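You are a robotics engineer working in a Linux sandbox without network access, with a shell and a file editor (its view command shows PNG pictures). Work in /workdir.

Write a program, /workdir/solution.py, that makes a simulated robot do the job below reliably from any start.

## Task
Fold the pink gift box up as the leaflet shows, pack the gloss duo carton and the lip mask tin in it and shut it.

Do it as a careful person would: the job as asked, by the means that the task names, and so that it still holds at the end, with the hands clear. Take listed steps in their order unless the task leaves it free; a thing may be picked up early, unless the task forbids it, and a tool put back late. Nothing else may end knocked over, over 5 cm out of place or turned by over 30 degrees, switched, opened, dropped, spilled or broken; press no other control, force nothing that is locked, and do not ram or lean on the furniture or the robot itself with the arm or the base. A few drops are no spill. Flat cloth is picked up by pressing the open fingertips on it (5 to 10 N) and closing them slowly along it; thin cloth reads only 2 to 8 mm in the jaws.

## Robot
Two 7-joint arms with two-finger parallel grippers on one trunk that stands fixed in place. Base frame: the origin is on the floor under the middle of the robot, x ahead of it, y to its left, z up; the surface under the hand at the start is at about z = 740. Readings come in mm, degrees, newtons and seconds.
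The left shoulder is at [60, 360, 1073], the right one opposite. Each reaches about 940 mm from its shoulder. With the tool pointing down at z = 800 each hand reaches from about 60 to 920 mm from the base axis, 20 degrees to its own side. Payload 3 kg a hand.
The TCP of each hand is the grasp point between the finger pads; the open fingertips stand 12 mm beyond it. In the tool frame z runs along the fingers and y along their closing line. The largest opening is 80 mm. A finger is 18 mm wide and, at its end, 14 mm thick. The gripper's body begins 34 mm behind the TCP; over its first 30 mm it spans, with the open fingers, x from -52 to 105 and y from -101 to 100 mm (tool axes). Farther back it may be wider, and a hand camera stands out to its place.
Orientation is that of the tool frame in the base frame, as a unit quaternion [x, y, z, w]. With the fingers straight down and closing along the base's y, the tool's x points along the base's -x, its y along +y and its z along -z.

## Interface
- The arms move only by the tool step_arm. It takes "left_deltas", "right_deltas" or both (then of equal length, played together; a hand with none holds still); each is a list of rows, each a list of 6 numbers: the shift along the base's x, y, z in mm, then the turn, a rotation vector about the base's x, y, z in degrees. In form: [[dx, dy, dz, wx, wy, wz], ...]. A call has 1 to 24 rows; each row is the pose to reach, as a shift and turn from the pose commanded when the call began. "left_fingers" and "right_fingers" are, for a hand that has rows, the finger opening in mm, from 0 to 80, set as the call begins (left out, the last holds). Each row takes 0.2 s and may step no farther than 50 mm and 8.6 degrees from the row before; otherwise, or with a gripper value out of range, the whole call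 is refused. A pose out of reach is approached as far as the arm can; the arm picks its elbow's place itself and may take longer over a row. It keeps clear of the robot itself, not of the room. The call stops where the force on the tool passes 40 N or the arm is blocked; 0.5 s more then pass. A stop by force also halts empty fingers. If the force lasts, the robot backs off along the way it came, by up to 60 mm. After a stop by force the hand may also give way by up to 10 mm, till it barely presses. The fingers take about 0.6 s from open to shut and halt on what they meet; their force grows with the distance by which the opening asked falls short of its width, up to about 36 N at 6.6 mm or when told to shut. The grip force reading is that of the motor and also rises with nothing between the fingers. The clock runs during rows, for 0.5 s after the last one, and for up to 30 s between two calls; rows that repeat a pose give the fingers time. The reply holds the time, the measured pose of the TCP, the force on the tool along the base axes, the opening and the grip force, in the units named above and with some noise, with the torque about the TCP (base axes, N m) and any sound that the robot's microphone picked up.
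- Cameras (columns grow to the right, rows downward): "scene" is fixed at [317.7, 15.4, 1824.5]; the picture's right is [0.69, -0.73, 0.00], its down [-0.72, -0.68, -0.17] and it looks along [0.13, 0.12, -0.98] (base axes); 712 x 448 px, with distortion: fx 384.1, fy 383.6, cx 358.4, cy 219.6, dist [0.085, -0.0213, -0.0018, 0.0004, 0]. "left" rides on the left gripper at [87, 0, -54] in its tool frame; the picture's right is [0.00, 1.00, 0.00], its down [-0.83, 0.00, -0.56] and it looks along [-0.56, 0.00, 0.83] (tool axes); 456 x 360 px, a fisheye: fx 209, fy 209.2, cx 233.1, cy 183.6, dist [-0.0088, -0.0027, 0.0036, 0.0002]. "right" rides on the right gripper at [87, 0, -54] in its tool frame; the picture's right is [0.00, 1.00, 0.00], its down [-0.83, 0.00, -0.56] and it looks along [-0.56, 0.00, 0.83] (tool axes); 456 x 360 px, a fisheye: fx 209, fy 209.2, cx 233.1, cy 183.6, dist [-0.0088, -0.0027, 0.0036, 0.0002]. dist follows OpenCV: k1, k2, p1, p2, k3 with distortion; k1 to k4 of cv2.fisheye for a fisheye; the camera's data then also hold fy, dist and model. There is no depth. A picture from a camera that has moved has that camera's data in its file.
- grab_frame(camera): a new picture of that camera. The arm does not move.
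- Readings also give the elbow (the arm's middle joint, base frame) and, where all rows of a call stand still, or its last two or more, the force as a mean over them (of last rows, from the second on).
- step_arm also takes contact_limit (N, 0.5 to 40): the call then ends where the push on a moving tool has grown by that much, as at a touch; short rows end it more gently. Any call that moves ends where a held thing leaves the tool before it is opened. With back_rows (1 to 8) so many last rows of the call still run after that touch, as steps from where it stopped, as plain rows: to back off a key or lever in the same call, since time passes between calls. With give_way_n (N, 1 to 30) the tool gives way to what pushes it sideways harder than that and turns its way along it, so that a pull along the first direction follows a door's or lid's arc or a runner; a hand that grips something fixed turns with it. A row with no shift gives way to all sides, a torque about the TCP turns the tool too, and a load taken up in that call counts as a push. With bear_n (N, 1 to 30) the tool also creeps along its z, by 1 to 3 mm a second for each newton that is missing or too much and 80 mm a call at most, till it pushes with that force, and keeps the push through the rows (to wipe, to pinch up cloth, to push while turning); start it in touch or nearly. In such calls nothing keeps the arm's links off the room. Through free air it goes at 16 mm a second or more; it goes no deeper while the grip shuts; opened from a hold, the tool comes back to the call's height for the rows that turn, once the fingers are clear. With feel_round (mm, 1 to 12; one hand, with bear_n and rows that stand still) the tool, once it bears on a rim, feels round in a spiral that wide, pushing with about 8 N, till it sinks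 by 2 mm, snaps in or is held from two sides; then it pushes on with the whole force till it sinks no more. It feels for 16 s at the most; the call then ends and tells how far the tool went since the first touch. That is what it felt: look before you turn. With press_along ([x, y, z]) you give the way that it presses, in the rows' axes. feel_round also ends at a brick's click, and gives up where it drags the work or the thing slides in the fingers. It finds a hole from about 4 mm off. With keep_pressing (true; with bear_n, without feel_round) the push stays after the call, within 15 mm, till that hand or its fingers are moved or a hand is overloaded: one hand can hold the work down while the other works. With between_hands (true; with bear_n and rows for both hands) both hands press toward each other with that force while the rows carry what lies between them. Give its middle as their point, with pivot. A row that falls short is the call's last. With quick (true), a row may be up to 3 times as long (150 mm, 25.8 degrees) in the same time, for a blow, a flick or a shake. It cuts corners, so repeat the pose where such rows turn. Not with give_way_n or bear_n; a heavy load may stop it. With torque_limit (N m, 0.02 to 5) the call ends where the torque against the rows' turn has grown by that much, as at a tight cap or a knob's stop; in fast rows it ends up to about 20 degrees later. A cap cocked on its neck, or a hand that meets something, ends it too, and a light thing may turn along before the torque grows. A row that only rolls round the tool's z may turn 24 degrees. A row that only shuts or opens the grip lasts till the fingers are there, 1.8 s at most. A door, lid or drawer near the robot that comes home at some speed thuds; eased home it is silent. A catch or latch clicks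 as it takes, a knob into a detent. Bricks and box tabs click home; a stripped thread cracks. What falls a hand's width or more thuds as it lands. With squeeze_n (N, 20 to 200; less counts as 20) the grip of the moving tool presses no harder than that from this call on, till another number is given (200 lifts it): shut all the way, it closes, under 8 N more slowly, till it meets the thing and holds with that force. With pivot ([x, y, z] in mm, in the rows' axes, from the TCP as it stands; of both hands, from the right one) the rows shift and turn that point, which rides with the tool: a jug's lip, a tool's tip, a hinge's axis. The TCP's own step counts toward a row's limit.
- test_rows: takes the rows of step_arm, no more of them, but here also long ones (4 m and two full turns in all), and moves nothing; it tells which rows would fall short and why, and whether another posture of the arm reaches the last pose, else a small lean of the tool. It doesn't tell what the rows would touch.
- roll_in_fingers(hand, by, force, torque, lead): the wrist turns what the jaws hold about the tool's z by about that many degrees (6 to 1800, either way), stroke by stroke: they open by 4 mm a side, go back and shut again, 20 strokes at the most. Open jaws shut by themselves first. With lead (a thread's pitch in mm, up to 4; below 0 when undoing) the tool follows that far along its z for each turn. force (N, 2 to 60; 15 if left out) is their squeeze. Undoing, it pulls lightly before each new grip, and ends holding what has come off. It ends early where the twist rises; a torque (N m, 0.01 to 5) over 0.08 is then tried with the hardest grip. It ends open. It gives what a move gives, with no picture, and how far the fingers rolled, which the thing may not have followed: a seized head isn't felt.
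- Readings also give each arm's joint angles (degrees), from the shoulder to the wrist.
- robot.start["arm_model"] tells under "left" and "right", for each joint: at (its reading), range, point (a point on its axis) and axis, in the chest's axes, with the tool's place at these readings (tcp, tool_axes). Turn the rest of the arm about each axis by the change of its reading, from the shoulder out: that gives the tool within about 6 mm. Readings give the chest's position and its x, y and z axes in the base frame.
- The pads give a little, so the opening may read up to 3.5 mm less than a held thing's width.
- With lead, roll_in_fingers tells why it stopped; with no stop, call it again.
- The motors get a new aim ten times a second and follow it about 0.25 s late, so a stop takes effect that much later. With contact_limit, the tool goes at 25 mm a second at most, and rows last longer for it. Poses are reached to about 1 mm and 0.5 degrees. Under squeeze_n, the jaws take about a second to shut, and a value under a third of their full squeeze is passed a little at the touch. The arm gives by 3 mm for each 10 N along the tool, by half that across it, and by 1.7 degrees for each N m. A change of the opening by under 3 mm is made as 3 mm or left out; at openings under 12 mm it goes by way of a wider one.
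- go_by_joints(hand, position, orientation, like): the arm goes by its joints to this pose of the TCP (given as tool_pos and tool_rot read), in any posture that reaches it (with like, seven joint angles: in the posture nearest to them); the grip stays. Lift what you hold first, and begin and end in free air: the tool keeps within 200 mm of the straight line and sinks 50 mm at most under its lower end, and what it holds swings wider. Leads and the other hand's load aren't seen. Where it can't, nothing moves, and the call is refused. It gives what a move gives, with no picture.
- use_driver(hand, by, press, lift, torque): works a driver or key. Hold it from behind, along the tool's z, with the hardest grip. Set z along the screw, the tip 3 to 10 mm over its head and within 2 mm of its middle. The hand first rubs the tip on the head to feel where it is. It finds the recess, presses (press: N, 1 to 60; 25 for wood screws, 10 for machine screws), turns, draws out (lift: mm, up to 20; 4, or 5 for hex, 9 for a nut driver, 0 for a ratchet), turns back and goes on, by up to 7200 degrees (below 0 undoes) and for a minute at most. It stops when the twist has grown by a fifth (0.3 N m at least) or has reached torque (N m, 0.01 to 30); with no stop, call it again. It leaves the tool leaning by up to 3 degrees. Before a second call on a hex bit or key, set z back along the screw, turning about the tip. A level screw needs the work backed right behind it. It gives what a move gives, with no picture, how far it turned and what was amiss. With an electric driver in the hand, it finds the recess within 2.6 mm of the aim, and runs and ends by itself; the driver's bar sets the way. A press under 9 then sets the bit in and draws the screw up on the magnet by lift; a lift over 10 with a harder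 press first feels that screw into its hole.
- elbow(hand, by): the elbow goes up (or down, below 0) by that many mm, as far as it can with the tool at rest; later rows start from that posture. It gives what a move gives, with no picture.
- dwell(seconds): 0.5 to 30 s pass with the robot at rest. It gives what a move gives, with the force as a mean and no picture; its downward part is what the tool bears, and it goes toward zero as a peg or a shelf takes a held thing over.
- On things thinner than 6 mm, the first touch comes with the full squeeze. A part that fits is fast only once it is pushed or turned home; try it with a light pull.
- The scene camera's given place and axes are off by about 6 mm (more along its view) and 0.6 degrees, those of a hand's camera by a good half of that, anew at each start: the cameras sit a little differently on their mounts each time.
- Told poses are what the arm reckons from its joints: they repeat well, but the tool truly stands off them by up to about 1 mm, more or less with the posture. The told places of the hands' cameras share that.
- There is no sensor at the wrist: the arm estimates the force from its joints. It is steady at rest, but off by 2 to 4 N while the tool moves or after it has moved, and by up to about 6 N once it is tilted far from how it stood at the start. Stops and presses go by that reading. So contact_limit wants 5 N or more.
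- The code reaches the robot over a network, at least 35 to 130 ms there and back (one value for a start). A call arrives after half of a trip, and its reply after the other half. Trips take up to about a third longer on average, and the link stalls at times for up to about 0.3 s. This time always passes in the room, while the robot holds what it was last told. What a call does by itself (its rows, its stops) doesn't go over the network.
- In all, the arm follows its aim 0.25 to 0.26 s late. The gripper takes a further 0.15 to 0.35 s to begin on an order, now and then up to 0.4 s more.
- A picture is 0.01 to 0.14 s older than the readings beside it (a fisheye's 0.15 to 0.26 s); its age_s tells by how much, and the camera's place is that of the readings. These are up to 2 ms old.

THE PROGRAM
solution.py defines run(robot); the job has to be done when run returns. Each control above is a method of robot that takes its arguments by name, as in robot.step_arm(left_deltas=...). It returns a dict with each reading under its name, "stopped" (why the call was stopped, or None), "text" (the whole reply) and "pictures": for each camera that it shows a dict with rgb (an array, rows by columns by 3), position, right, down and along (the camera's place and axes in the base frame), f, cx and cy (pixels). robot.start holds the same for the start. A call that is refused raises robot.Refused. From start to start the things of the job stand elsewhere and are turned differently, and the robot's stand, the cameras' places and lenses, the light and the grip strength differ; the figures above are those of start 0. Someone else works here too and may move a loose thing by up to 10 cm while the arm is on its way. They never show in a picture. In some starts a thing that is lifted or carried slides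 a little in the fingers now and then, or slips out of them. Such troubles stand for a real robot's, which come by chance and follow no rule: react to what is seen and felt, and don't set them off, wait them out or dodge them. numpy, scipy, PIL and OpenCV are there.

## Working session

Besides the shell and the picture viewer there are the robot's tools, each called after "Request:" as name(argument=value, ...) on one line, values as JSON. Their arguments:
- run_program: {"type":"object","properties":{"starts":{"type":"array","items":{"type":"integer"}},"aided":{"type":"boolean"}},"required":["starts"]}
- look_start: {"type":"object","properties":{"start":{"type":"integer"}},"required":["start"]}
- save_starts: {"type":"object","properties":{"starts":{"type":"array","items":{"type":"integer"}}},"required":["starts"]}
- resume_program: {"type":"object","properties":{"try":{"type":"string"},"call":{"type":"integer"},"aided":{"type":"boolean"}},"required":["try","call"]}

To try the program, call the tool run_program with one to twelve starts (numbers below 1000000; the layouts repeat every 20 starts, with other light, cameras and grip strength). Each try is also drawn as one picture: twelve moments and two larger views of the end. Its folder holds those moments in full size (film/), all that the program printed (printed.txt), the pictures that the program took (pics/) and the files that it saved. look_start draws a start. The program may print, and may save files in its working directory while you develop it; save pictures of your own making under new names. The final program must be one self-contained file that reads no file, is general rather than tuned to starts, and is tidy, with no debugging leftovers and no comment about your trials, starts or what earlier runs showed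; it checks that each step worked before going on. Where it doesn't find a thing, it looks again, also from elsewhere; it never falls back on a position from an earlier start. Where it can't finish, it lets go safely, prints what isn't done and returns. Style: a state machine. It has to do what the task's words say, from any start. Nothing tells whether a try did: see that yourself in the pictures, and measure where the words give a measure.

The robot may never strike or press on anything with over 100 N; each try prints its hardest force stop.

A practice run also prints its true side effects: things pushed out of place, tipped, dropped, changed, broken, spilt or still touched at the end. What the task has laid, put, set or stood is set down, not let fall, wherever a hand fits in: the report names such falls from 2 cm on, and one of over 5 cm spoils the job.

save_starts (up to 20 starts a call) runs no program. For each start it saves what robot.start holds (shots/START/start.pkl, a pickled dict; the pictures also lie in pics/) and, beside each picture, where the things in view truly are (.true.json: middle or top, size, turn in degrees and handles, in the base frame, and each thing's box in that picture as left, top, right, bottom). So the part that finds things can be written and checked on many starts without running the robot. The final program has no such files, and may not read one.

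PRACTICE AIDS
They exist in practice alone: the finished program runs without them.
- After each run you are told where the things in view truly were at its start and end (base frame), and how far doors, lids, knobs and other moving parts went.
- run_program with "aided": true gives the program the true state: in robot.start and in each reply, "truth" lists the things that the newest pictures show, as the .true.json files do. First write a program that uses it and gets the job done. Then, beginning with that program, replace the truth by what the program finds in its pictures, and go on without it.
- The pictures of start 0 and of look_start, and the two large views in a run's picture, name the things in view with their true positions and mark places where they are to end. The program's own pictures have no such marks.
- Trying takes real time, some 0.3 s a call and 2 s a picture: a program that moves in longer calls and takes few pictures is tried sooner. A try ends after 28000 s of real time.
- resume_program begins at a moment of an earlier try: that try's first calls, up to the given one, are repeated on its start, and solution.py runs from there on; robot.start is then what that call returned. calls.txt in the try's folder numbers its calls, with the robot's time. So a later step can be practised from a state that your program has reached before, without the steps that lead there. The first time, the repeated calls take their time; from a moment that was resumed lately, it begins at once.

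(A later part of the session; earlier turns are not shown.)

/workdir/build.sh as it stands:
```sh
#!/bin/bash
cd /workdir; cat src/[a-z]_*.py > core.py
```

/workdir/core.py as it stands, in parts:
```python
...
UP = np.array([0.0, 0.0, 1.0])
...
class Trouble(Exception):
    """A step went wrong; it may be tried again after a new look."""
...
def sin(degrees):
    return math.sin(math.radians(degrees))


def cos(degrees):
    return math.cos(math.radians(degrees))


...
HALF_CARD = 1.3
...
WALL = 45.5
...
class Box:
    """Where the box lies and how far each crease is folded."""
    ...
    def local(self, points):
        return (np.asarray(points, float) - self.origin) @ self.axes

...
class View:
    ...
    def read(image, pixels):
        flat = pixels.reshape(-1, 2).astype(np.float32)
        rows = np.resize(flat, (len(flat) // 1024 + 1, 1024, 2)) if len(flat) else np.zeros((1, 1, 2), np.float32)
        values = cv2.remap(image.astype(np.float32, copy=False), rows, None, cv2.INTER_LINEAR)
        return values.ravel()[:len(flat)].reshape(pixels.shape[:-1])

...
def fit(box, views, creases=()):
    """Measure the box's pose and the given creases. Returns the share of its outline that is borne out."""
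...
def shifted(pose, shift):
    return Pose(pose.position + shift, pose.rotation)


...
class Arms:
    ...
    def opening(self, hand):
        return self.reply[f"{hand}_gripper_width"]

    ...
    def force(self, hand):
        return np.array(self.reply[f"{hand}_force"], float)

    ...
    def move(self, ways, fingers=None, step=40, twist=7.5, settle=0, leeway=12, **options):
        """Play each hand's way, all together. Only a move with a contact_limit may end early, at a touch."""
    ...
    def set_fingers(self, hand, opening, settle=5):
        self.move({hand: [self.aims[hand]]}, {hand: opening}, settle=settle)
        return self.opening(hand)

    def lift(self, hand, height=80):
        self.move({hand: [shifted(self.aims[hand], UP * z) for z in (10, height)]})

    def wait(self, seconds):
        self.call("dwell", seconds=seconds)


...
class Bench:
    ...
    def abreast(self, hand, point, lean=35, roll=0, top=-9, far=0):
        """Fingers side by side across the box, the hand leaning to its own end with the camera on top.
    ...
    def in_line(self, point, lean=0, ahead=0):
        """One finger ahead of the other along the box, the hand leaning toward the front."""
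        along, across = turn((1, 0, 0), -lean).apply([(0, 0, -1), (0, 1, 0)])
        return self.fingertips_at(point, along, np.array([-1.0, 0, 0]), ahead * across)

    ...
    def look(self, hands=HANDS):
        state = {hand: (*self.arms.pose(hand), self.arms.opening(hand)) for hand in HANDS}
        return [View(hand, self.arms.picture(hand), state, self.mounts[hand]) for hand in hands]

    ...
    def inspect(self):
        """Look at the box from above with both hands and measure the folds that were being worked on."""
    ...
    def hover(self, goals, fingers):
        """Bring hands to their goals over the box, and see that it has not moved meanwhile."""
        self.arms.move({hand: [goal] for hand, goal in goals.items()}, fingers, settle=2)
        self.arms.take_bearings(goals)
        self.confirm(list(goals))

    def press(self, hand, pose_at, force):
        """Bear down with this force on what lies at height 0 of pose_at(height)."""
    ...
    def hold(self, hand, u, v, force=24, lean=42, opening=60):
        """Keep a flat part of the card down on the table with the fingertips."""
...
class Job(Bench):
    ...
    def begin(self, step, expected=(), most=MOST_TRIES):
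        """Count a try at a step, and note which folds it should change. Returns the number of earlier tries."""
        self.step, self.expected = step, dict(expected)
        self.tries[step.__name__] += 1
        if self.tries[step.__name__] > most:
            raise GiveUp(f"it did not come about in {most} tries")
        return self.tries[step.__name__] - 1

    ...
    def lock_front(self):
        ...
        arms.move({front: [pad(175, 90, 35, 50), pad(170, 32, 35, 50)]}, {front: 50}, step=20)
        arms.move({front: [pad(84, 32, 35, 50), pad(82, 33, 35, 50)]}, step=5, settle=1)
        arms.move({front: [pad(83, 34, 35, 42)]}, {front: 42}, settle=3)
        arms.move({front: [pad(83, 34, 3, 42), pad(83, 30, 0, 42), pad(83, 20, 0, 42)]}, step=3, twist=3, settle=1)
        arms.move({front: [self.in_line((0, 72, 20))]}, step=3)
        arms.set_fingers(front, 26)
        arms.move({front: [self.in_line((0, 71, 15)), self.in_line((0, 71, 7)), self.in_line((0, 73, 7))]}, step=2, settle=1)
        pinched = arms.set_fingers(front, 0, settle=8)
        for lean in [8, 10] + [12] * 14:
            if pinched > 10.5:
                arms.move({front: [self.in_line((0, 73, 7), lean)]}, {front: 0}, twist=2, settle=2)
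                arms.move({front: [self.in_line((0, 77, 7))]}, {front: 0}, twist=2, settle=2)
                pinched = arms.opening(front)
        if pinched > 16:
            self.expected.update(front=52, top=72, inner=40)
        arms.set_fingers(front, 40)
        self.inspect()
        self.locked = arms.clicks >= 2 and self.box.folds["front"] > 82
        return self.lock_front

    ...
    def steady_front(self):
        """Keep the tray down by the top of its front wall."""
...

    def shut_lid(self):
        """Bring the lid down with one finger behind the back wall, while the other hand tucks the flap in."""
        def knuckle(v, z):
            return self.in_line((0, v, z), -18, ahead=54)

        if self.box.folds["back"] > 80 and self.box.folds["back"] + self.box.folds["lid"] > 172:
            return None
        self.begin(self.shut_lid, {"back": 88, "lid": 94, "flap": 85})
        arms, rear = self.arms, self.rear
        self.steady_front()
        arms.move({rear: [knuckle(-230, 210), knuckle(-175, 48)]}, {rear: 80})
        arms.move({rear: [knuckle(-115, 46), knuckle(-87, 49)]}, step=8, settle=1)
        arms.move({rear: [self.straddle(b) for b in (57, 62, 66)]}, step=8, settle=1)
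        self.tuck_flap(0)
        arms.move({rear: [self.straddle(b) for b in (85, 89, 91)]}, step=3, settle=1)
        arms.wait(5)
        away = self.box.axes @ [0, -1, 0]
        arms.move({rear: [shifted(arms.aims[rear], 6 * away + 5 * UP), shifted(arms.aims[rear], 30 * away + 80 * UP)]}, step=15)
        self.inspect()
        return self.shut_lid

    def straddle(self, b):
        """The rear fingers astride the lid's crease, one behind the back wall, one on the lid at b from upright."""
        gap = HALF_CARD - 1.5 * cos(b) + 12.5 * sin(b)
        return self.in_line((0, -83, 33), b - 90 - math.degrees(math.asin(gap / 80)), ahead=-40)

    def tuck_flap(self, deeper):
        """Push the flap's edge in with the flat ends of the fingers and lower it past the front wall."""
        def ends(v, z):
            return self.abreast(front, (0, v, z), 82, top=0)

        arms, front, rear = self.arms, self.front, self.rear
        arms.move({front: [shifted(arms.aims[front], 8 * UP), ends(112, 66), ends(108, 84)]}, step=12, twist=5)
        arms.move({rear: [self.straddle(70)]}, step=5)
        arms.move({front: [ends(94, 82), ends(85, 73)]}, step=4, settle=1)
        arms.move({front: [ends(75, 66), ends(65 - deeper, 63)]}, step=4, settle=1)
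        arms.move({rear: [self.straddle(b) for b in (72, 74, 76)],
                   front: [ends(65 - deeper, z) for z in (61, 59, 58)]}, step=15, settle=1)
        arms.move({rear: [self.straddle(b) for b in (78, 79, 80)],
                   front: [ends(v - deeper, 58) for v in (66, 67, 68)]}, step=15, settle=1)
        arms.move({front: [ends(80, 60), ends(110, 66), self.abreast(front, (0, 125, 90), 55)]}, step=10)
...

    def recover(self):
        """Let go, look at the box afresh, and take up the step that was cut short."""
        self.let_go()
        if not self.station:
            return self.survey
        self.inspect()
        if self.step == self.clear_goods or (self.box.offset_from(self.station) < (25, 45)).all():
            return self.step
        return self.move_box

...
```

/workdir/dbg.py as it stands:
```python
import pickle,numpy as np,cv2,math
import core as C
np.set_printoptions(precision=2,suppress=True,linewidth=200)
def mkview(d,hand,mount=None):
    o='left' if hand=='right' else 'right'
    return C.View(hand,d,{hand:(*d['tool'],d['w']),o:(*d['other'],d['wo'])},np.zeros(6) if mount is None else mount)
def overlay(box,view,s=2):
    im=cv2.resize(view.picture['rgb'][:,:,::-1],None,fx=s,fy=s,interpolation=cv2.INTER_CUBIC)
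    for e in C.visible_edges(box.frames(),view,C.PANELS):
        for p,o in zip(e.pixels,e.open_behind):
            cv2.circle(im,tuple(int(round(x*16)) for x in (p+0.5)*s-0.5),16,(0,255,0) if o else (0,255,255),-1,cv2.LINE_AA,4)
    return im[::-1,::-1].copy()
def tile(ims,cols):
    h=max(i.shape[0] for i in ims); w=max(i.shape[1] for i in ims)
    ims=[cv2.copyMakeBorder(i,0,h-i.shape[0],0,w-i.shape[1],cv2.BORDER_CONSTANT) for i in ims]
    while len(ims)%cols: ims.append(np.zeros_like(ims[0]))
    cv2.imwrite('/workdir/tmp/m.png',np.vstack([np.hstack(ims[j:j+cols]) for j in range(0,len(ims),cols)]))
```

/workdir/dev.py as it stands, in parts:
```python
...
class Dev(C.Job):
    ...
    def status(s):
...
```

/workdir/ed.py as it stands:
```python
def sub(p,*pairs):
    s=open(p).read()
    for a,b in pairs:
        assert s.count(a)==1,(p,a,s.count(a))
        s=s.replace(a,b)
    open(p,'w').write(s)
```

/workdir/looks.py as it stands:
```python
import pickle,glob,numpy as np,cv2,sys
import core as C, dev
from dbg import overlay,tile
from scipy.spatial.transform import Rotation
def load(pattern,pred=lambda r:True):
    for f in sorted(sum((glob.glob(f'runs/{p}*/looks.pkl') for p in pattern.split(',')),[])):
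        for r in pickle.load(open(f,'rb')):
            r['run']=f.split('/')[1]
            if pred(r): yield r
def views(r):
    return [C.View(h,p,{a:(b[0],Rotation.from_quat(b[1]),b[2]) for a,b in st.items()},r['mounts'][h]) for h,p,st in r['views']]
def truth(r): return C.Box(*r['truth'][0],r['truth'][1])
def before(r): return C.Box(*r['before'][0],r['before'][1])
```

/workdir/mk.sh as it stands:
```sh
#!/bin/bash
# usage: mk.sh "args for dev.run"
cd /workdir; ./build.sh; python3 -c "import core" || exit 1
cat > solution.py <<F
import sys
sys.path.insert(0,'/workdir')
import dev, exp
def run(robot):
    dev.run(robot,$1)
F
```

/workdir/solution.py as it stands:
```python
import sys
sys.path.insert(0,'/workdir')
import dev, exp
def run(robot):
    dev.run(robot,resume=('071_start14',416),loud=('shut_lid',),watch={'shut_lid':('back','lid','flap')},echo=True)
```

View /workdir/runs/072_start14/film.png

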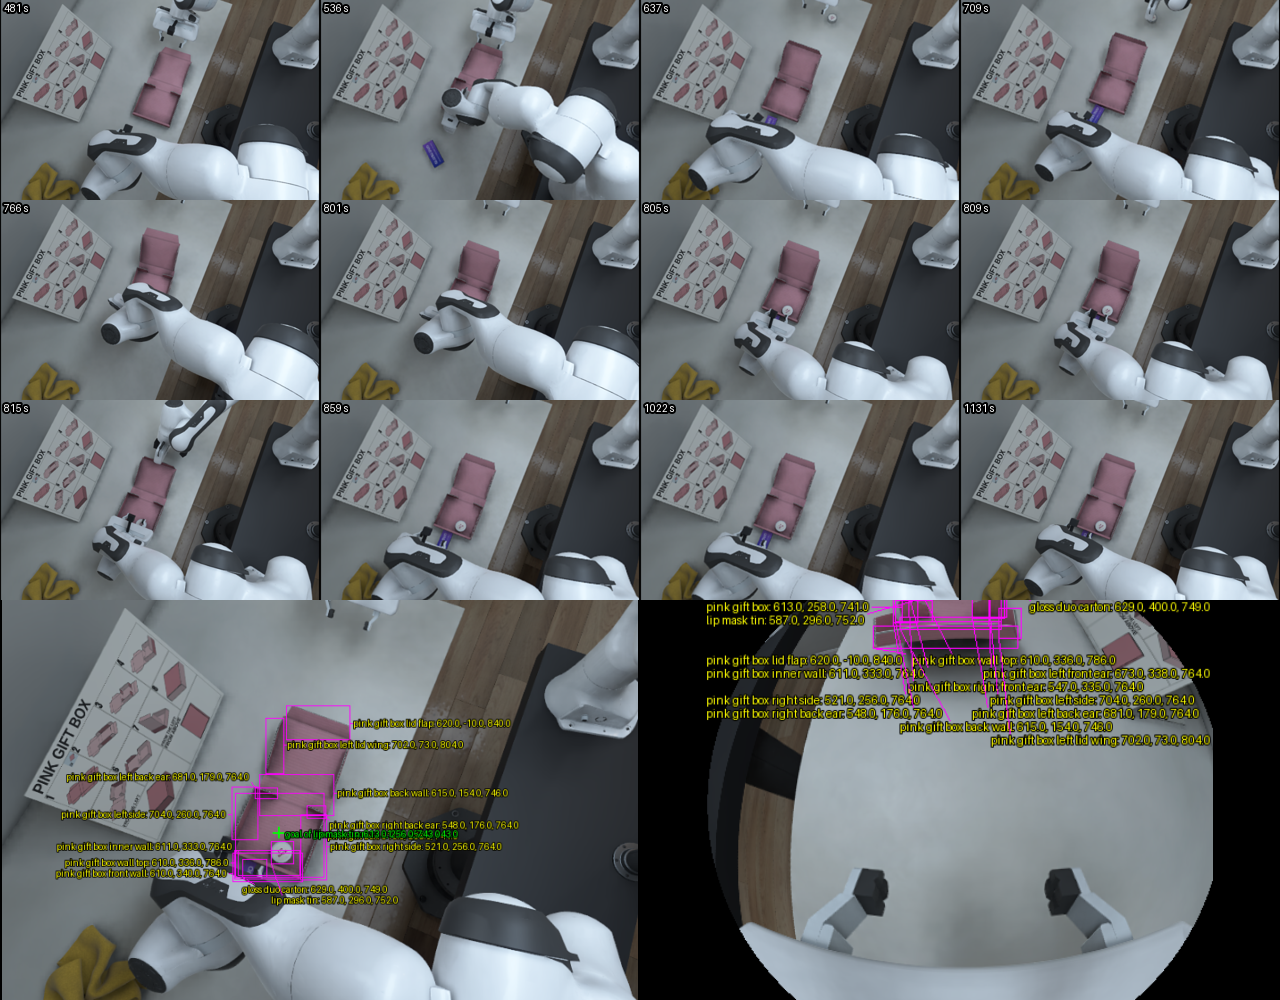

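```bash
cd /workdir && ./mk.sh "loud=('shut_lid',),watch={'shut_lid':('back','lid','flap')},echo=False"
```

```text
(no output)
```

Request:
run_program(starts=[3], aided=true)

```text
start 3: the program ran to its end; ended at 900 s after 545 calls; force stops 0; side effects: none; picture: runs/073_start3/film.png
truly, at the start (base frame, mm): pink gift box middle [526.0, -78.0, 741.0], turned -18.0 degrees; gloss duo carton middle [588.0, 311.0, 749.0], turned 159.0 degrees; pink gift box inside top [527.0, -77.0, 743.0], turned -18.0 degrees; lip mask tin middle [579.0, -392.0, 749.0], turned -109.0 degrees; pink gift box inner wall middle [479.0, -226.0, 741.0], turned to 0.0 degrees (shut 90.0, open 0.0); pink gift box wall top middle [487.0, -202.0, 741.0], turned to -0.0 degrees (shut 90.0, open 0.0); pink gift box front wall middle [494.0, -178.0, 741.0], turned to -0.0 degrees (shut 90.0, open 0.0); pink gift box lid flap middle [617.0, 205.0, 741.0], turned to 0.0 degrees (shut 90.0, open 0.0); pink gift box lid middle [588.0, 115.0, 741.0], turned to 0.0 degrees (shut 90.0, open 0.0); pink gift box right lid wing middle [688.0, 86.0, 741.0], turned to 0.0 degrees (shut 90.0, open 0.0); pink gift box right front ear middle [602.0, -215.0, 741.0], turned to -0.0 degrees (shut 90.0, open 0.0); pink gift box left front ear middle [385.0, -145.0, 741.0], turned to -0.0 degrees (shut 90.0, open 0.0); gift box leaflet middle [894.0, 74.0, 873.0], turned -83.0 degrees; pink gift box left lid wing middle [490.0, 150.0, 741.0], turned to 0.0 degrees (shut 90.0, open 0.0); pink gift box back wall middle [558.0, 21.0, 741.0], turned to -0.0 degrees (shut 90.0, open 0.0); pink gift box right side middle [635.0, -113.0, 741.0], turned to 0.0 degrees (shut 90.0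, open 0.0)
truly, at the end (base frame, mm): pink gift box inside top [574.0, -174.0, 743.0], turned 1.0 degrees; pink gift box wall top middle [576.0, -254.0, 787.0], turned to 90.4 degrees (shut 90.0, open 0.0); pink gift box front wall middle [576.0, -258.0, 764.0], turned to 89.3 degrees (shut 90.0, open 0.0); pink gift box inner wall middle [576.0, -250.0, 764.0], turned to 88.7 degrees (shut 90.0, open 0.0); pink gift box lid flap middle [575.0, -246.0, 765.0], turned to 86.7 degrees (shut 90.0, open 0.0); pink gift box lid middle [574.0, -169.0, 785.0], turned to 93.1 degrees (shut 90.0, open 0.0); pink gift box right side middle [666.0, -174.0, 764.0], turned to 89.3 degrees (shut 90.0, open 0.0); pink gift box left lid wing middle [487.0, -174.0, 768.0], turned to 91.2 degrees (shut 90.0, open 0.0); pink gift box left side middle [482.0, -178.0, 764.0], turned to 89.3 degrees (shut 90.0, open 0.0); pink gift box back wall middle [572.0, -93.0, 764.0], turned to 88.0 degrees (shut 90.0, open 0.0); gift box leaflet middle [894.0, 74.0, 873.0], turned -83.0 degrees; dishtowel middle [774.0, 576.0, 759.0], its own corners [[747.0, 661.0, 743.0], [667.0, 503.0, 743.0], [862.0, 485.0, 743.0], [810.0, 712.0, 743.0]], 31% lying open
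truly, parts that move: pink gift box inner wall turns from 90 (shut) to 0 (open) degrees: 0 at the start, -1.1 to 109.5 on the way, 88.7 at the end; pink gift box wall top turns from 90 (shut) to 0 (open) degrees: -0 at the start, -0 to 134.5 on the way, 90.4 at the end; pink gift box front wall turns from 90 (shut) to 0 (open) degrees: -0 at the start, -0.1 to 90.7 on the way, 89.3 at the end; pink gift box lid flap turns from 90 (shut) to 0 (open) degrees: 0 at the start, 0 to 130.4 on the way, 86.7 at the end; pink gift box lid turns from 90 (shut) to 0 (open) degrees: 0 at the start, -0.4 to 93.1 on the way, 93.1 at the end; pink gift box right lid wing turns from 90 (shut) to 0 (open) degrees: 0 at the start, 0 to 162.9 on the way, 94.1 at the end; pink gift box right front ear turns from 90 (shut) to 0 (open) degrees: -0 at the start, -14.9 to 146.2 on the way, 89.6 at the end; pink gift box left front ear turns from 90 (shut) to 0 (open) degrees: -0 at the start, -21.6 to 152.5 on the way, 89.6 at the end
DONE 545
```

```bash
cd /workdir; cat runs/073*/log.txt | cut -c1-150 | head -120
```

```text
[0] t=0 survey (0,0,90)
[15] t=14 clear_goods (526,-77,253)
[34] t=49 move_box (527,-77,253)
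  43 err[-0.5  2.5  0.8] moved 3 
[43] t=62 start_sides (518,-31,270)
  46 err[-1.2  2.9  0.5] moved 1 
  54 err[-0.2  2.3  0.4] moved 11 sn=15/17 sf=18/21
[54] t=78 fold_sides (522,-34,268)
  78 err[0.5 2.  0.4] moved 2 sn=84/83 sf=82/82
[78] t=123 fold_back_ears (524,-34,268)
  102 err[-0.3  1.4  0.4] moved 1 sn=83/82 ben=90/84 sf=79/78 bef=88/85
[102] t=170 fold_front_ears (524,-35,268)
  126 err[0.3 1.5 0.3] moved 3 sn=85/84 fen=87/88 sf=80/80 fef=89/84
[126] t=219 start_roll (524,-35,268)
  142 err[-0.1  1.6  0.2] moved 3 F=1/1 T=18/16 I=3/6
[142] t=245 crease_roll (525,-32,268)
  159 err[0.5 2.1 0.2] moved 2 F=5/1 T=76/77 I=4/7
[159] t=276 raise_front (525,-32,268)
  161 err[-0.9  2.7  0.1] moved 1 
  177 err[-0.2  1.8  0.4] moved 4 F=45/45 T=60/60
[177] t=308 lock_front (527,-30,268)
   # 190 ['stopped in row 3 (right hand): the held thing left the toolasured ']
   # 192 ['stopped in row 10 (right hand): the held thing left the toolasured']
  212 err[-0.4  1.9  0.5] moved 3 F=90/90 T=93/70 I=97/108 sn=89/88 sf=89/88
  231 err[-0.9  2.4  0.5] moved 3 F=90/90 T=66/70 I=97/108 sn=89/88 sf=89/88 3s
  233 err[-2.   3.   0.5] moved 1 I=97/108
  250 err[-0.2  2.2  0.7] moved 3 F=89/90 T=67/70 I=97/107 sn=88/88 sf=90/88 3s
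   # 266 ['heard: click, click']
  269 err[-0.4  1.7  0.7] moved 3 F=88/89 T=74/81 I=97/98 sn=89/89 sf=90/89
[269] t=498 move_box (531,-28,269)
[279] t=517 start_wings (520,-168,-89)
  290 err[-0.5  2.  -0.1] moved 3 wn=18/16 wf=22/24
[290] t=535 fold_wings (516,-168,-90)
  292 err[-0.1  2.9 -0.2] moved 1 
  296 err[ 0.3  2.7 -0.3] moved 1 
  313 err[-0.4  1.6  0.1] moved 3 wn=92/91 wf=95/94
[313] t=580 fold_flap (516,-169,-91)
  329 err[-1.6  2.  -0.1] moved 7 P=32/32 4s
  335 err[-0.4  1.6  0.2] moved 2 P=50/53
[335] t=625 move_box (517,-177,-91)
[345] t=642 start_back (574,-168,-89)
  360 err[-0.2  1.8  0. ] moved 3 B=26/26 P=58/53
[360] t=680 raise_back (574,-165,-89)
  373 err[0.5 2.  0.2] moved 1 B=43/42 P=50/53
[373] t=708 pack (574,-165,-89)
[416] t=779 bend_lid (574,-165,-89)
  429 err[-0.3  1.8  0. ] moved 1 B=52/90 L=33/35
[429] t=804 shut_lid (574,-165,-89)
     430 F (0,101,134) (1,-1,0) w60 g0 L (31,-413,152) (-3,2,1) w80 g0 B=49 L=35 P=53 (0,2) t0
     433 F (0,76,94) (0,-2,2) w60 g0 B=49 L=35 P=53 (0,2) t0
     437 F (-1,74,60) (1,-4,2) w60 g0 B=49 L=35 P=53 (-1,2) t0
     440 F (1,76,57) (1,-3,15) w60 g0 B=49 L=35 P=53 (-1,2) t0
     443 L (1,-226,31) (-2,0,1) w80 g0 B=49 L=35 P=53 (-1,2) t0
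     446 L (0,-138,33) (-2,-2,2) w80 g0 B=80 L=39 P=53 (-1,2) t0
     449 F (0,75,55) (1,-3,11) w60 g0 L (0,-49,55) (-2,0,3) w80 g0 B=90 L=64 P=52 (0,7) t0
     452 F (0,107,84) (-1,-4,2) w60 g0 B=90 L=64 P=52 (0,8) t0
     455 L (1,-47,53) (-2,1,4) w80 g0 B=90 L=67 P=52 (-1,10) t0
     458 F (0,84,73) (2,1,0) w60 g1 L (1,-48,54) (-4,-2,6) w80 g0 B=90 L=67 P=89 (-1,10) t0
     461 F (0,65,63) (0,1,2) w60 g0 L (1,-48,53) (-2,-1,4) w79 g0 B=87 L=72 P=118 (-1,8) t0
     464 F (0,65,57) (2,-2,-1) w60 g1 L (1,-46,52) (-4,-1,9) w80 g0 B=90 L=71 P=127 (-2,8) t0
     467 F (-1,67,57) (1,-1,-3) w60 g0 L (1,-45,52) (-6,-3,11) w80 g0 B=91 L=74 P=130 (-1,9) t0
     470 F (-1,119,97) (0,-3,2) w60 g0 L (2,-44,50) (-3,0,6) w80 g0 B=90 L=76 P=93 (-1,9) t0
     474 F (-1,119,98) (0,-3,2) w60 g0 L (3,-42,55) (-6,-7,28) w79 g0 B=91 L=76 P=94 (1,13) t0
     477 B=91 L=76 P=94 (1,13) t0
     480 L (0,-73,119) (-2,-1,0) w80 g0 B=72 L=58 P=71 (-2,9) t0
     483 F (29,183,152) (0,-3,2) w80 g0 L (30,-414,151) (-3,1,0) w80 g0 B=50 L=44 P=71 (-2,9) t0
  487 err[0.2 2.3 0.2] moved 6 B=56/50 L=38/44 P=50/71 3s
     488 F (-1,101,134) (1,-2,1) w60 g0 B=50 L=44 P=71 (0,2) t0
     491 F (0,75,94) (1,-3,1) w60 g0 B=50 L=44 P=71 (0,2) t0
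  494 err[1.1 2.5 0.3] moved 1 P=50/71
     495 F (0,75,59) (0,-3,2) w60 g0 B=50 L=44 P=71 (-1,3) t0
     498 F (0,74,56) (1,-3,15) w60 g0 B=50 L=44 P=71 (-1,3) t0
     501 L (1,-226,32) (-3,0,1) w80 g0 B=50 L=44 P=71 (-1,3) t0
     504 L (0,-137,34) (-1,-2,6) w80 g0 B=78 L=50 P=71 (-1,3) t0
     507 L (0,-48,55) (-1,-1,1) w80 g0 B=90 L=67 P=71 (-1,3) t0
     510 F (-1,107,84) (0,-3,2) w60 g0 B=89 L=68 P=71 (-1,3) t0
     513 F (-1,106,84) (0,-3,2) w60 g0 L (1,-47,52) (-1,0,2) w80 g0 B=90 L=71 P=71 (-1,3) t0
     516 F (0,84,73) (1,-2,2) w60 g0 B=88 L=74 P=77 (-1,3) t0
     519 F (0,65,63) (1,-1,4) w60 g0 L (1,-48,52) (-2,-2,1) w80 g0 B=85 L=77 P=109 (-1,3) t0
     522 F (-1,65,58) (2,0,1) w60 g1 L (1,-46,51) (-4,-3,4) w79 g0 B=87 L=78 P=115 (-1,3) t0
     525 F (-1,68,57) (2,-2,-2) w60 g1 L (1,-43,51) (-4,-3,9) w80 g0 B=90 L=76 P=119 (-1,4) t0
     528 F (-1,119,97) (1,-2,2) w60 g0 L (0,-45,47) (-3,-1,4) w80 g0 B=86 L=84 P=91 (0,4) t0
     532 L (1,-43,40) (-3,0,3) w80 g0 B=88 L=93 P=87 (0,5) t0
     535 B=88 L=93 P=87 (0,5) t0
     538 L (1,-72,119) (-3,1,1) w80 g0 B=88 L=93 P=87 (0,5) t0
     541 F (29,184,151) (0,-4,2) w80 g0 L (30,-414,152) (-3,1,1) w80 g0 B=88 L=93 P=87 (0,5) t0
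  545 err[0.4 2.2 0.7] moved 2 B=89/88 L=91/93 P=65/87
```

```bash
cd /workdir && cat > exp.py <<'E'
import dev, numpy as np
from core import *
class X(dev.Dev):
    def lock_front(self):
        arms, front = self.arms, self.front
        self.status()
        self.hold(self.rear, 0, -122)
        self.hover({front: self.in_line((0, 78, 100))}, {front: 40})
        arms.move({front: [self.in_line((0, 73, 12))]}, step=15)
        arms.set_fingers(front, 0, settle=8)
        for lean in (-4,-8,-12,0):
            arms.move({front: [self.in_line((0, 76, 12), lean)]}, {front: 0}, twist=2, settle=2)
            if arms.clicks: break
        arms.set_fingers(front, 40)
        arms.lift(front,70)
        arms.set_fingers(front, 0)
        self.press(front,lambda h:self.abreast(front,(0,75,WALL+2+h),30),15)
        arms.lift(front,70)
        raise SystemExit
E
./mk.sh "resume=('073_start3',212),cls=exp.X,loud=('lock_front',),watch={'lock_front':('front','top','inner')},echo=True"
```

```text
(no output)
```

Request:
resume_program(try="073_start3", call=212, aided=true)

```text
start 3: the program ran to its end; ended at 417 s after 62 calls; force stops 0; side effects: gift box back is still touched; picture: runs/074_start3/film.png
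truly, at the start (base frame, mm): pink gift box middle [526.0, -78.0, 741.0], turned -18.0 degrees; gloss duo carton middle [588.0, 311.0, 749.0], turned 159.0 degrees; pink gift box inside top [527.0, -77.0, 743.0], turned -18.0 degrees; lip mask tin middle [579.0, -392.0, 749.0], turned -109.0 degrees; pink gift box inner wall middle [479.0, -226.0, 741.0], turned to 0.0 degrees (shut 90.0, open 0.0); pink gift box wall top middle [487.0, -202.0, 741.0], turned to -0.0 degrees (shut 90.0, open 0.0); pink gift box front wall middle [494.0, -178.0, 741.0], turned to -0.0 degrees (shut 90.0, open 0.0); pink gift box lid flap middle [617.0, 205.0, 741.0], turned to 0.0 degrees (shut 90.0, open 0.0); pink gift box lid middle [588.0, 115.0, 741.0], turned to 0.0 degrees (shut 90.0, open 0.0); pink gift box right lid wing middle [688.0, 86.0, 741.0], turned to 0.0 degrees (shut 90.0, open 0.0); pink gift box right front ear middle [602.0, -215.0, 741.0], turned to -0.0 degrees (shut 90.0, open 0.0); pink gift box left front ear middle [385.0, -145.0, 741.0], turned to -0.0 degrees (shut 90.0, open 0.0); gift box leaflet middle [894.0, 74.0, 873.0], turned -83.0 degrees; pink gift box left lid wing middle [490.0, 150.0, 741.0], turned to 0.0 degrees (shut 90.0, open 0.0); pink gift box back wall middle [558.0, 21.0, 741.0], turned to -0.0 degrees (shut 90.0, open 0.0); pink gift box right side middle [635.0, -113.0, 741.0], turned to 0.0 degrees (shut 90.0, open 0.0)
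truly, at the end (base frame, mm): pink gift box middle [529.0, -34.0, 741.0], turned -2.0 degrees; gloss duo carton middle [537.0, 344.0, 749.0], turned 180.0 degrees; pink gift box inside top [529.0, -32.0, 743.0], turned -2.0 degrees; lip mask tin middle [579.0, -392.0, 749.0], turned -109.0 degrees; pink gift box back wall middle [532.0, 70.0, 741.0], turned to -0.1 degrees (shut 90.0, open 0.0); pink gift box wall top middle [526.0, -113.0, 787.0], turned to 88.0 degrees (shut 90.0, open 0.0); pink gift box left back ear middle [465.0, 49.0, 764.0], turned to 83.8 degrees (shut 90.0, open 0.0); pink gift box lid middle [535.0, 169.0, 742.0], turned to 0.6 degrees (shut 90.0, open 0.0); pink gift box right back ear middle [598.0, 44.0, 764.0], turned to 85.0 degrees (shut 90.0, open 0.0); pink gift box inner wall middle [526.0, -109.0, 765.0], turned to 91.1 degrees (shut 90.0, open 0.0); pink gift box front wall middle [526.0, -116.0, 764.0], turned to 89.3 degrees (shut 90.0, open 0.0); pink gift box left front ear middle [463.0, -110.0, 764.0], turned to 89.6 degrees (shut 90.0, open 0.0); pink gift box right front ear middle [589.0, -115.0, 764.0], turned to 89.6 degrees (shut 90.0, open 0.0); pink gift box left lid wing middle [431.0, 176.0, 742.0], turned to 0.4 degrees (shut 90.0, open 0.0); pink gift box right lid wing middle [640.0, 169.0, 742.0], turned to 0.3 degrees (shut 90.0, open 0.0); pink gift box left side middle [437.0, -31.0, 764.0], turned to 89.1 degrees (shut 90.0, open 0.0)
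truly, parts that move: pink gift box inner wall turns from 90 (shut) to 0 (open) degrees: 0 at the start, -1.1 to 109.5 on the way, 91.1 at the end; pink gift box wall top turns from 90 (shut) to 0 (open) degrees: -0 at the start, -0 to 134.5 on the way, 88 at the end; pink gift box front wall turns from 90 (shut) to 0 (open) degrees: -0 at the start, -0.1 to 90.7 on the way, 89.3 at the end; pink gift box lid flap turns from 90 (shut) to 0 (open) degrees: 0 at the start, 0 to 0.3 on the way, 0.2 at the end; pink gift box lid turns from 90 (shut) to 0 (open) degrees: 0 at the start, -0.2 to 3.5 on the way, 0.6 at the end; pink gift box right lid wing turns from 90 (shut) to 0 (open) degrees: 0 at the start, 0 to 0.3 on the way, 0.3 at the end; pink gift box right front ear turns from 90 (shut) to 0 (open) degrees: -0 at the start, -14.9 to 146.2 on the way, 89.6 at the end; pink gift box left front ear turns from 90 (shut) to 0 (open) degrees: -0 at the start, -21.6 to 152.5 on the way, 89.6 at the end
[212] t=380 lock_front (528,-33,268)
     212 F (26,182,151) (0,-3,1) w80 g0 L (29,-256,151) (-3,0,1) w80 g0 F=90 T=70 I=108 (0,2) t0
     215 L (1,-114,82) (-3,1,-1) w60 g0 F=90 T=70 I=108 (0,2) t0
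     219 L (1,-114,14) (-4,2,2) w60 g0 F=90 T=70 I=108 (2,2) t0
     222 L (1,-115,9) (-6,1,12) w60 g0 F=90 T=70 I=108 (2,2) t0
     225 L (1,-115,8) (-8,1,20) w60 g0 F=90 T=70 I=108 (2,2) t0
     228 L (1,-114,8) (-9,1,26) w60 g0 F=90 T=70 I=108 (2,2) t0
     232 F (-1,77,100) (0,-1,0) w40 g0 F=90 T=70 I=107 (2,2) t0
     236 F (0,73,12) (0,0,0) w40 g0 F=90 T=70 I=107 (2,1) t0
     239 F (1,77,13) (0,10,2) w9 g23 L (1,-117,9) (-8,-1,25) w60 g1 F=90 T=72 I=108 (2,0) t0
     242 F (1,78,14) (1,5,1) w10 g23 F=90 T=75 I=105 (2,0) t0
   # 245 ['heard: click, click']
     245 F=90 T=80 I=101 (2,0) t1
     248 F (0,78,15) (0,0,-1) w40 g0 F=89 T=80 I=99 (2,0) t0
     251 F (0,75,82) (1,-1,0) w40 g0 F=89 T=80 I=99 (2,0) t0
     254 F (0,75,83) (1,-1,0) w0 g18 F=89 T=80 I=99 (2,0) t0
     257 F (0,67,57) (1,-3,0) w0 g18 F=89 T=80 I=99 (2,0) t0
     260 F (0,66,52) (0,-2,6) w0 g18 F=90 T=81 I=98 (2,0) t0
     263 F (0,66,52) (-3,-2,12) w0 g18 F=89 T=84 I=96 (2,0) t0
     266 F=89 T=85 I=94 (2,0) t0
     269 F=89 T=88 I=92 (2,0) t0
     272 F (0,67,115) (0,-2,0) w0 g18 F=89 T=88 I=91 (3,0) t0
```

```bash
cd /workdir && python3 - <<'E'
from ed import sub
sub('src/g_job.py',('''        for lean in [8, 10] + [12] * 14:
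            if pinched > 10.5:
                arms.move({front: [self.in_line((0, 73, 7), lean)]}, {front: 0}, twist=2, settle=2)
                arms.move({front: [self.in_line((0, 77, 7))]}, {front: 0}, twist=2, settle=2)
                pinched = arms.opening(front)
''','''        for lean in [8, 10] + [12] * 16:
            if arms.clicks < 2:
                rocked = self.in_line((0, 73, 7), lean) if pinched > 10.5 else self.in_line((0, 78, 7), -lean)
                arms.move({front: [rocked]}, {front: 0}, twist=2, settle=2)
                arms.move({front: [self.in_line((0, 77, 7))]}, {front: 0}, twist=2, settle=2)
                pinched = arms.opening(front)
'''))
s=open('src/g_job.py').read()
a=s.index('    def shut_lid(self):'); b=s.index('    def recover(self):')
s=s[:a]+'''    def shut_lid(self):
        """Push the back wall upright at its top, so that the wings clear the ears, and bring the lid down."""
        def knuckle(v, z, lean=18):
            return self.in_line((0, v, z), -lean, ahead=54)

        folds = self.box.folds
        if folds["back"] > 80 and folds["back"] + folds["lid"] > 172:
            return None
        if folds["lid"] < 22:
            return self.bend_lid
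        self.begin(self.shut_lid, {"back": 88, "lid": 94, "flap": 85})
        arms, rear, b = self.arms, self.rear, min(57, folds["lid"] + 10)
        self.steady_front()
        arms.move({rear: [knuckle(-230, 210), knuckle(-175, 48)]}, {rear: 80})
        arms.move({rear: [knuckle(-115, 46), knuckle(-88, 49)]}, step=8, settle=1)
        arms.move({rear: [knuckle(-83 + 60 * sin(b), WALL + 1 + 60 * cos(b), 36)]}, step=8, settle=1)
        arms.move({rear: [self.straddle(b) for b in (57, 62, 66)]}, step=8, settle=1)
        self.box.folds.update(back=51, lid=48)
        self.tuck_flap()
        arms.move({rear: [self.straddle(b) for b in (86, 89, 91)]}, step=3, settle=1)
        arms.wait(5)
        away = self.box.axes @ [0, -1, 0]
        arms.move({rear: [shifted(arms.aims[rear], 6 * away + 5 * UP), shifted(arms.aims[rear], 30 * away + 80 * UP)]}, step=15)
        self.inspect()
        return self.shut_lid

    def straddle(self, b):
        """The rear fingers astride the lid's crease, one behind the back wall, one on the lid at b from upright."""
        gap = HALF_CARD - 1.5 * cos(b) + 12.5 * sin(b)
        return self.in_line((0, -83, 33), b - 90 - math.degrees(math.asin(gap / 80)), ahead=-40)

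    def tuck_flap(self):
        """Push the flap's edge in with the flat ends of the fingers, and give way as it sinks past the front wall."""
        def ends(v, z, lean=82):
            return self.abreast(front, (0, v, z), lean, top=0)

        arms, front, rear = self.arms, self.front, self.rear
        arms.move({front: [shifted(arms.aims[front], 8 * UP), ends(116, 70, 75), ends(120, 110, 60)]}, step=12, twist=5)
        arms.move({rear: [self.straddle(70)]}, step=5, settle=2)
        held = Box(*self.box.pose, {**self.box.folds, "back": 90, "lid": 69})
        share = fit(held, self.look(), ["lid", "flap"])
        print("MID", share, self.box.local(held.origin), held.pose - self.box.pose, held.folds["lid"], held.folds["flap"])
        if share > 0.6:
            self.box.pose = held.pose
        idle = arms.force(rear)[2]
        arms.move({rear: [self.straddle(70)], front: [ends(102, 102)]}, step=10, twist=5)
        arms.move({front: [ends(92, 85), ends(85, 74)]}, step=4, settle=1)
        arms.move({front: [ends(75, 66), ends(66.5, 63)]}, step=4, settle=1)
        for stops in ((72, 66.5, 61), (74, 66.5, 59), (76, 67, 58), (78, 68, 58), (80, 69, 58)), ((82, 71, 58), (83, 74, 58), (84, 78, 58), (84, 84, 60)):
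            arms.move({rear: [self.straddle(b) for b, _, _ in stops], front: [ends(v, z) for _, v, z in stops]}, step=15, settle=1)
        arms.move({front: [ends(110, 66), ends(125, 90, 55)]}, step=10)
        if arms.force(rear)[2] > idle + 7:
            raise Trouble("the flap stands on the front wall")

'''+s[b:]
open('src/g_job.py','w').write(s)
E
cat > exp.py <<'E'
import dev, numpy as np
from core import *
class X(dev.Dev):
    def shut_lid(self):
        r=super().shut_lid()
        if r is None:
            for k in range(3): self.arms.wait(30)
        return r
E
./mk.sh "resume=('073_start3',429),cls=exp.X,loud=('shut_lid',),watch={'shut_lid':('back','lid','flap')},echo=True"
```

```text
(no output)
```

Request:
resume_program(try="073_start3", call=429, aided=true)

```text
start 3: the program ran to its end; ended at 952 s after 77 calls; force stops 0; side effects: none; picture: runs/075_start3/film.png
truly, at the start (base frame, mm): pink gift box middle [526.0, -78.0, 741.0], turned -18.0 degrees; gloss duo carton middle [588.0, 311.0, 749.0], turned 159.0 degrees; pink gift box inside top [527.0, -77.0, 743.0], turned -18.0 degrees; lip mask tin middle [579.0, -392.0, 749.0], turned -109.0 degrees; pink gift box inner wall middle [479.0, -226.0, 741.0], turned to 0.0 degrees (shut 90.0, open 0.0); pink gift box wall top middle [487.0, -202.0, 741.0], turned to -0.0 degrees (shut 90.0, open 0.0); pink gift box front wall middle [494.0, -178.0, 741.0], turned to -0.0 degrees (shut 90.0, open 0.0); pink gift box lid flap middle [617.0, 205.0, 741.0], turned to 0.0 degrees (shut 90.0, open 0.0); pink gift box lid middle [588.0, 115.0, 741.0], turned to 0.0 degrees (shut 90.0, open 0.0); pink gift box right lid wing middle [688.0, 86.0, 741.0], turned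 to 0.0 degrees (shut 90.0, open 0.0); pink gift box right front ear middle [602.0, -215.0, 741.0], turned to -0.0 degrees (shut 90.0, open 0.0); pink gift box left front ear middle [385.0, -145.0, 741.0], turned to -0.0 degrees (shut 90.0, open 0.0); gift box leaflet middle [894.0, 74.0, 873.0], turned -83.0 degrees; pink gift box left lid wing middle [490.0, 150.0, 741.0], turned to 0.0 degrees (shut 90.0, open 0.0); pink gift box back wall middle [558.0, 21.0, 741.0], turned to -0.0 degrees (shut 90.0, open 0.0); pink gift box right side middle [635.0, -113.0, 741.0], turned to 0.0 degrees (shut 90.0, open 0.0)
truly, at the end (base frame, mm): pink gift box inside top [574.0, -174.0, 743.0], turned 1.0 degrees; pink gift box wall top middle [574.0, -254.0, 786.0], turned to 91.1 degrees (shut 90.0, open 0.0); pink gift box front wall middle [574.0, -257.0, 764.0], turned to 89.3 degrees (shut 90.0, open 0.0); pink gift box inner wall middle [574.0, -250.0, 764.0], turned to 88.0 degrees (shut 90.0, open 0.0); pink gift box lid flap middle [574.0, -246.0, 765.0], turned to 85.8 degrees (shut 90.0, open 0.0); pink gift box lid middle [574.0, -168.0, 785.0], turned to 93.8 degrees (shut 90.0, open 0.0); pink gift box right side middle [665.0, -175.0, 764.0], turned to 89.3 degrees (shut 90.0, open 0.0); pink gift box left lid wing middle [487.0, -172.0, 768.0], turned to 91.0 degrees (shut 90.0, open 0.0); pink gift box left side middle [482.0, -176.0, 764.0], turned to 89.3 degrees (shut 90.0, open 0.0); pink gift box back wall middle [573.0, -93.0, 764.0], turned to 87.3 degrees (shut 90.0, open 0.0); gift box leaflet middle [894.0, 74.0, 873.0], turned -83.0 degrees; dishtowel middle [774.0, 576.0, 759.0], its own corners [[747.0, 661.0, 743.0], [667.0, 503.0, 743.0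], [862.0, 485.0, 743.0], [810.0, 712.0, 743.0]], 31% lying open
truly, parts that move: pink gift box inner wall turns from 90 (shut) to 0 (open) degrees: 0 at the start, 0 to 109.1 on the way, 88 at the end; pink gift box wall top turns from 90 (shut) to 0 (open) degrees: -0 at the start, -0 to 91.1 on the way, 91.1 at the end; pink gift box front wall turns from 90 (shut) to 0 (open) degrees: -0 at the start, -0 to 90.5 on the way, 89.3 at the end; pink gift box lid flap turns from 90 (shut) to 0 (open) degrees: 0 at the start, 0 to 101.5 on the way, 85.8 at the end; pink gift box lid turns from 90 (shut) to 0 (open) degrees: 0 at the start, -1.2 to 93.8 on the way, 93.8 at the end; pink gift box right lid wing turns from 90 (shut) to 0 (open) degrees: 0 at the start, 0 to 162.9 on the way, 94.2 at the end; pink gift box right front ear turns from 90 (shut) to 0 (open) degrees: -0 at the start, -0 to 90 on the way, 89.6 at the end; pink gift box left front ear turns from 90 (shut) to 0 (open) degrees: -0 at the start, -0 to 90 on the way, 89.6 at the end
[429] t=806 shut_lid (574,-165,-89)
     430 F (-2,101,135) (0,-2,0) w60 g0 L (30,-413,152) (-2,1,2) w80 g0 B=49 L=35 P=52 (0,6) t0
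     433 F (-1,75,95) (1,-3,2) w60 g0 B=49 L=35 P=52 (0,6) t0
  436 err[1.  3.  0.7] moved 3 
     437 F (-1,75,59) (0,-2,1) w60 g0 B=49 L=35 P=52 (-1,3) t0
     440 F (1,74,56) (0,-3,12) w60 g0 B=49 L=35 P=52 (-1,3) t0
     443 F (2,75,56) (0,-3,14) w60 g0 B=49 L=35 P=52 (-1,3) t0
     446 L (0,-225,32) (-3,0,3) w80 g0 B=49 L=35 P=52 (-1,3) t0
     449 L (0,-139,33) (-3,-2,1) w79 g0 B=78 L=40 P=52 (-1,3) t0
     452 L (1,-85,59) (-2,1,0) w80 g0 B=89 L=44 P=52 (-1,3) t0
     455 L (0,-49,55) (-2,-1,2) w80 g0 B=90 L=65 P=52 (-1,3) t0
     458 F (-1,119,110) (0,-3,2) w60 g0 B=90 L=65 P=52 (-1,3) t0
     461 L (0,-47,53) (-2,-1,2) w80 g0 B=90 L=69 P=52 (-1,4) t0
MID 0.9775910364145658 [-0.8  2.8  0. ] [-0.7 -2.8  0. ] 69.46786865869869 44.5332141811883
     466 F (-1,102,102) (0,-4,2) w60 g0 L (1,-47,53) (-2,0,3) w80 g0 B=90 L=69 P=52 (0,4) t0
     469 F (-1,84,74) (1,-2,3) w60 g0 B=89 L=74 P=71 (-1,1) t0
     472 F (0,68,63) (0,2,4) w60 g0 L (1,-49,52) (-2,-5,1) w80 g0 B=86 L=79 P=99 (-1,1) t0
     475 F (0,70,57) (2,2,1) w60 g1 L (2,-45,51) (-3,-5,6) w79 g0 B=87 L=80 P=102 (0,2) t0
     478 F (0,83,60) (1,-4,3) w60 g0 L (0,-43,44) (-2,1,4) w80 g0 B=87 L=88 P=90 (-1,4) t0
     481 F (0,124,90) (1,-3,2) w60 g0 B=87 L=88 P=90 (-1,4) t0
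     484 L (1,-43,40) (-3,0,2) w80 g0 B=87 L=94 P=86 (-1,4) t0
     487 B=87 L=94 P=86 (-1,4) t0
     490 L (1,-72,119) (-4,1,-1) w80 g0 B=87 L=94 P=86 (-1,4) t0
     493 F (29,184,152) (1,-1,1) w80 g0 L (30,-413,152) (-2,0,1) w80 g0 B=87 L=94 P=86 (0,4) t0
  497 err[-0.1 -0.5 -0.2] moved 5 B=86/87 L=94/94 P=64/86
     498 B=87 L=94 P=86 (0,0) t0
     501 B=87 L=94 P=86 (0,0) t0
     504 B=87 L=94 P=86 (0,0) t0
DONE 506
```

```bash
cd /workdir && python3 - <<'E'
from ed import sub
sub('src/g_job.py',('''        share = fit(held, self.look(), ["lid", "flap"])
        print("MID", share, self.box.local(held.origin), held.pose - self.box.pose, held.folds["lid"], held.folds["flap"])
        if share > 0.6:
''','''        if fit(held, self.look(), ["lid", "flap"]) > 0.6:
'''))
E
cat > tmp/t4.py <<'E'
import sys; sys.path.insert(0,'/workdir')
from looks import *
last={}
for r in load('064,067,069,070,071,073',lambda r:'goods' in r):
    for k,t in r['goods'].items():
        if t:
            c=(t['centre'],t['yaw'],t['tilt'])
            key=(r['run'],k)
            if key not in last or np.abs(np.subtract(last[key][0],c[0])).max()>3: print(r['run'],r['n'],r['state'],k[:5],c)
            last[key]=c
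E
python3 tmp/t4.py; cat runs/07[01]*/log.txt | grep -c moved
```

```text
064_start15 3 survey gloss ([495.0, 460.0, 749.0], 48.0, 0)
064_start15 3 survey lip m ([441.0, -269.0, 749.0], -71.0, 0)
064_start15 25 clear_goods lip m ([442.0, -346.0, 749.0], -71.0, 0)
064_start15 422 pack gloss ([509.0, 333.0, 764.0], -89.0, 0)
064_start15 430 pack gloss ([509.0, 168.0, 752.0], -90.0, 0)
064_start15 444 pack lip m ([320.0, 166.0, 764.0], -71.0, 0)
064_start15 452 pack lip m ([441.0, 166.0, 752.0], -71.0, 0)
064_start15 489 shut_lid lip m ([440.0, 170.0, 752.0], -71.0, 0)
067_start3 3 survey gloss ([588.0, 311.0, 749.0], 159.0, 0)
067_start3 3 survey lip m ([579.0, -392.0, 749.0], -109.0, 0)
067_start3 27 clear_goods gloss ([534.0, 344.0, 749.0], -180.0, 0)
067_start3 42 recover lip m ([533.0, -405.0, 749.0], -101.0, 0)
067_start3 405 pack gloss ([413.0, -162.0, 763.0], -180.0, 0)
067_start3 413 pack gloss ([549.0, -160.0, 752.0], 91.0, 0)
067_start3 426 pack lip m ([619.0, -325.0, 763.0], -101.0, 0)
067_start3 434 pack lip m ([617.0, -162.0, 752.0], -101.0, 0)
067_start3 482 recover gloss ([547.0, -169.0, 752.0], 91.0, 0)
067_start3 482 recover lip m ([616.0, -171.0, 752.0], -101.0, 0)
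067_start3 494 recover gloss ([548.0, -175.0, 752.0], 90.0, 0)
067_start3 494 recover lip m ([617.0, -177.0, 752.0], -101.0, 0)
067_start3 506 recover gloss ([545.0, -183.0, 752.0], 90.0, 0)
067_start3 506 recover lip m ([614.0, -186.0, 752.0], -102.0, 0)
069_start14 3 survey gloss ([650.0, 458.0, 749.0], -35.0, 0)
069_start14 3 survey lip m ([584.0, -234.0, 749.0], -124.0, 0)
069_start14 31 clear_goods lip m ([571.0, -346.0, 749.0], -124.0, 0)
069_start3 3 survey gloss ([588.0, 311.0, 749.0], 159.0, 0)
069_start3 3 survey lip m ([579.0, -392.0, 749.0], -109.0, 0)
069_start3 33 clear_goods gloss ([535.0, 344.0, 749.0], -180.0, 0)
069_start3 749 raise_back lip m ([580.0, -415.0, 749.0], -105.0, 0)
069_start3 807 raise_back lip m ([580.0, -456.0, 749.0], -103.0, 0)
070_start14 3 survey gloss ([650.0, 458.0, 749.0], -35.0, 0)
070_start14 3 survey lip m ([584.0, -234.0, 749.0], -124.0, 0)
070_start14 31 clear_goods lip m ([571.0, -346.0, 749.0], -124.0, 0)
071_start14 267 fold_flap gloss ([650.0, 458.0, 749.0], -35.0, 0)
071_start14 267 fold_flap lip m ([571.0, -346.0, 749.0], -124.0, 0)
071_start14 344 recover gloss ([644.0, 384.0, 749.0], -66.0, 0)
071_start14 370 pack gloss ([639.0, 329.0, 763.0], -89.0, 0)
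071_start14 378 pack gloss ([641.0, 164.0, 752.0], -89.0, 0)
071_start14 392 pack lip m ([452.0, 161.0, 763.0], -123.0, 0)
071_start14 400 pack lip m ([572.0, 164.0, 752.0], -123.0, 0)
071_start14 529 recover gloss ([640.0, 171.0, 752.0], -89.0, 0)
071_start14 529 recover lip m ([571.0, 171.0, 752.0], -123.0, 0)
073_start3 3 survey gloss ([588.0, 311.0, 749.0], 159.0, 0)
073_start3 3 survey lip m ([579.0, -392.0, 749.0], -109.0, 0)
073_start3 29 clear_goods gloss ([537.0, 344.0, 749.0], 180.0, 0)
073_start3 384 pack gloss ([412.0, -167.0, 764.0], -179.0, 0)
073_start3 392 pack gloss ([548.0, -164.0, 752.0], 91.0, 0)
073_start3 405 pack lip m ([620.0, -326.0, 764.0], -107.0, 0)
073_start3 413 pack lip m ([617.0, -160.0, 752.0], -107.0, 0)
073_start3 473 shut_lid gloss ([549.0, -170.0, 752.0], 91.0, 0)
073_start3 473 shut_lid lip m ([618.0, -165.0, 752.0], -107.0, 0)
24
```

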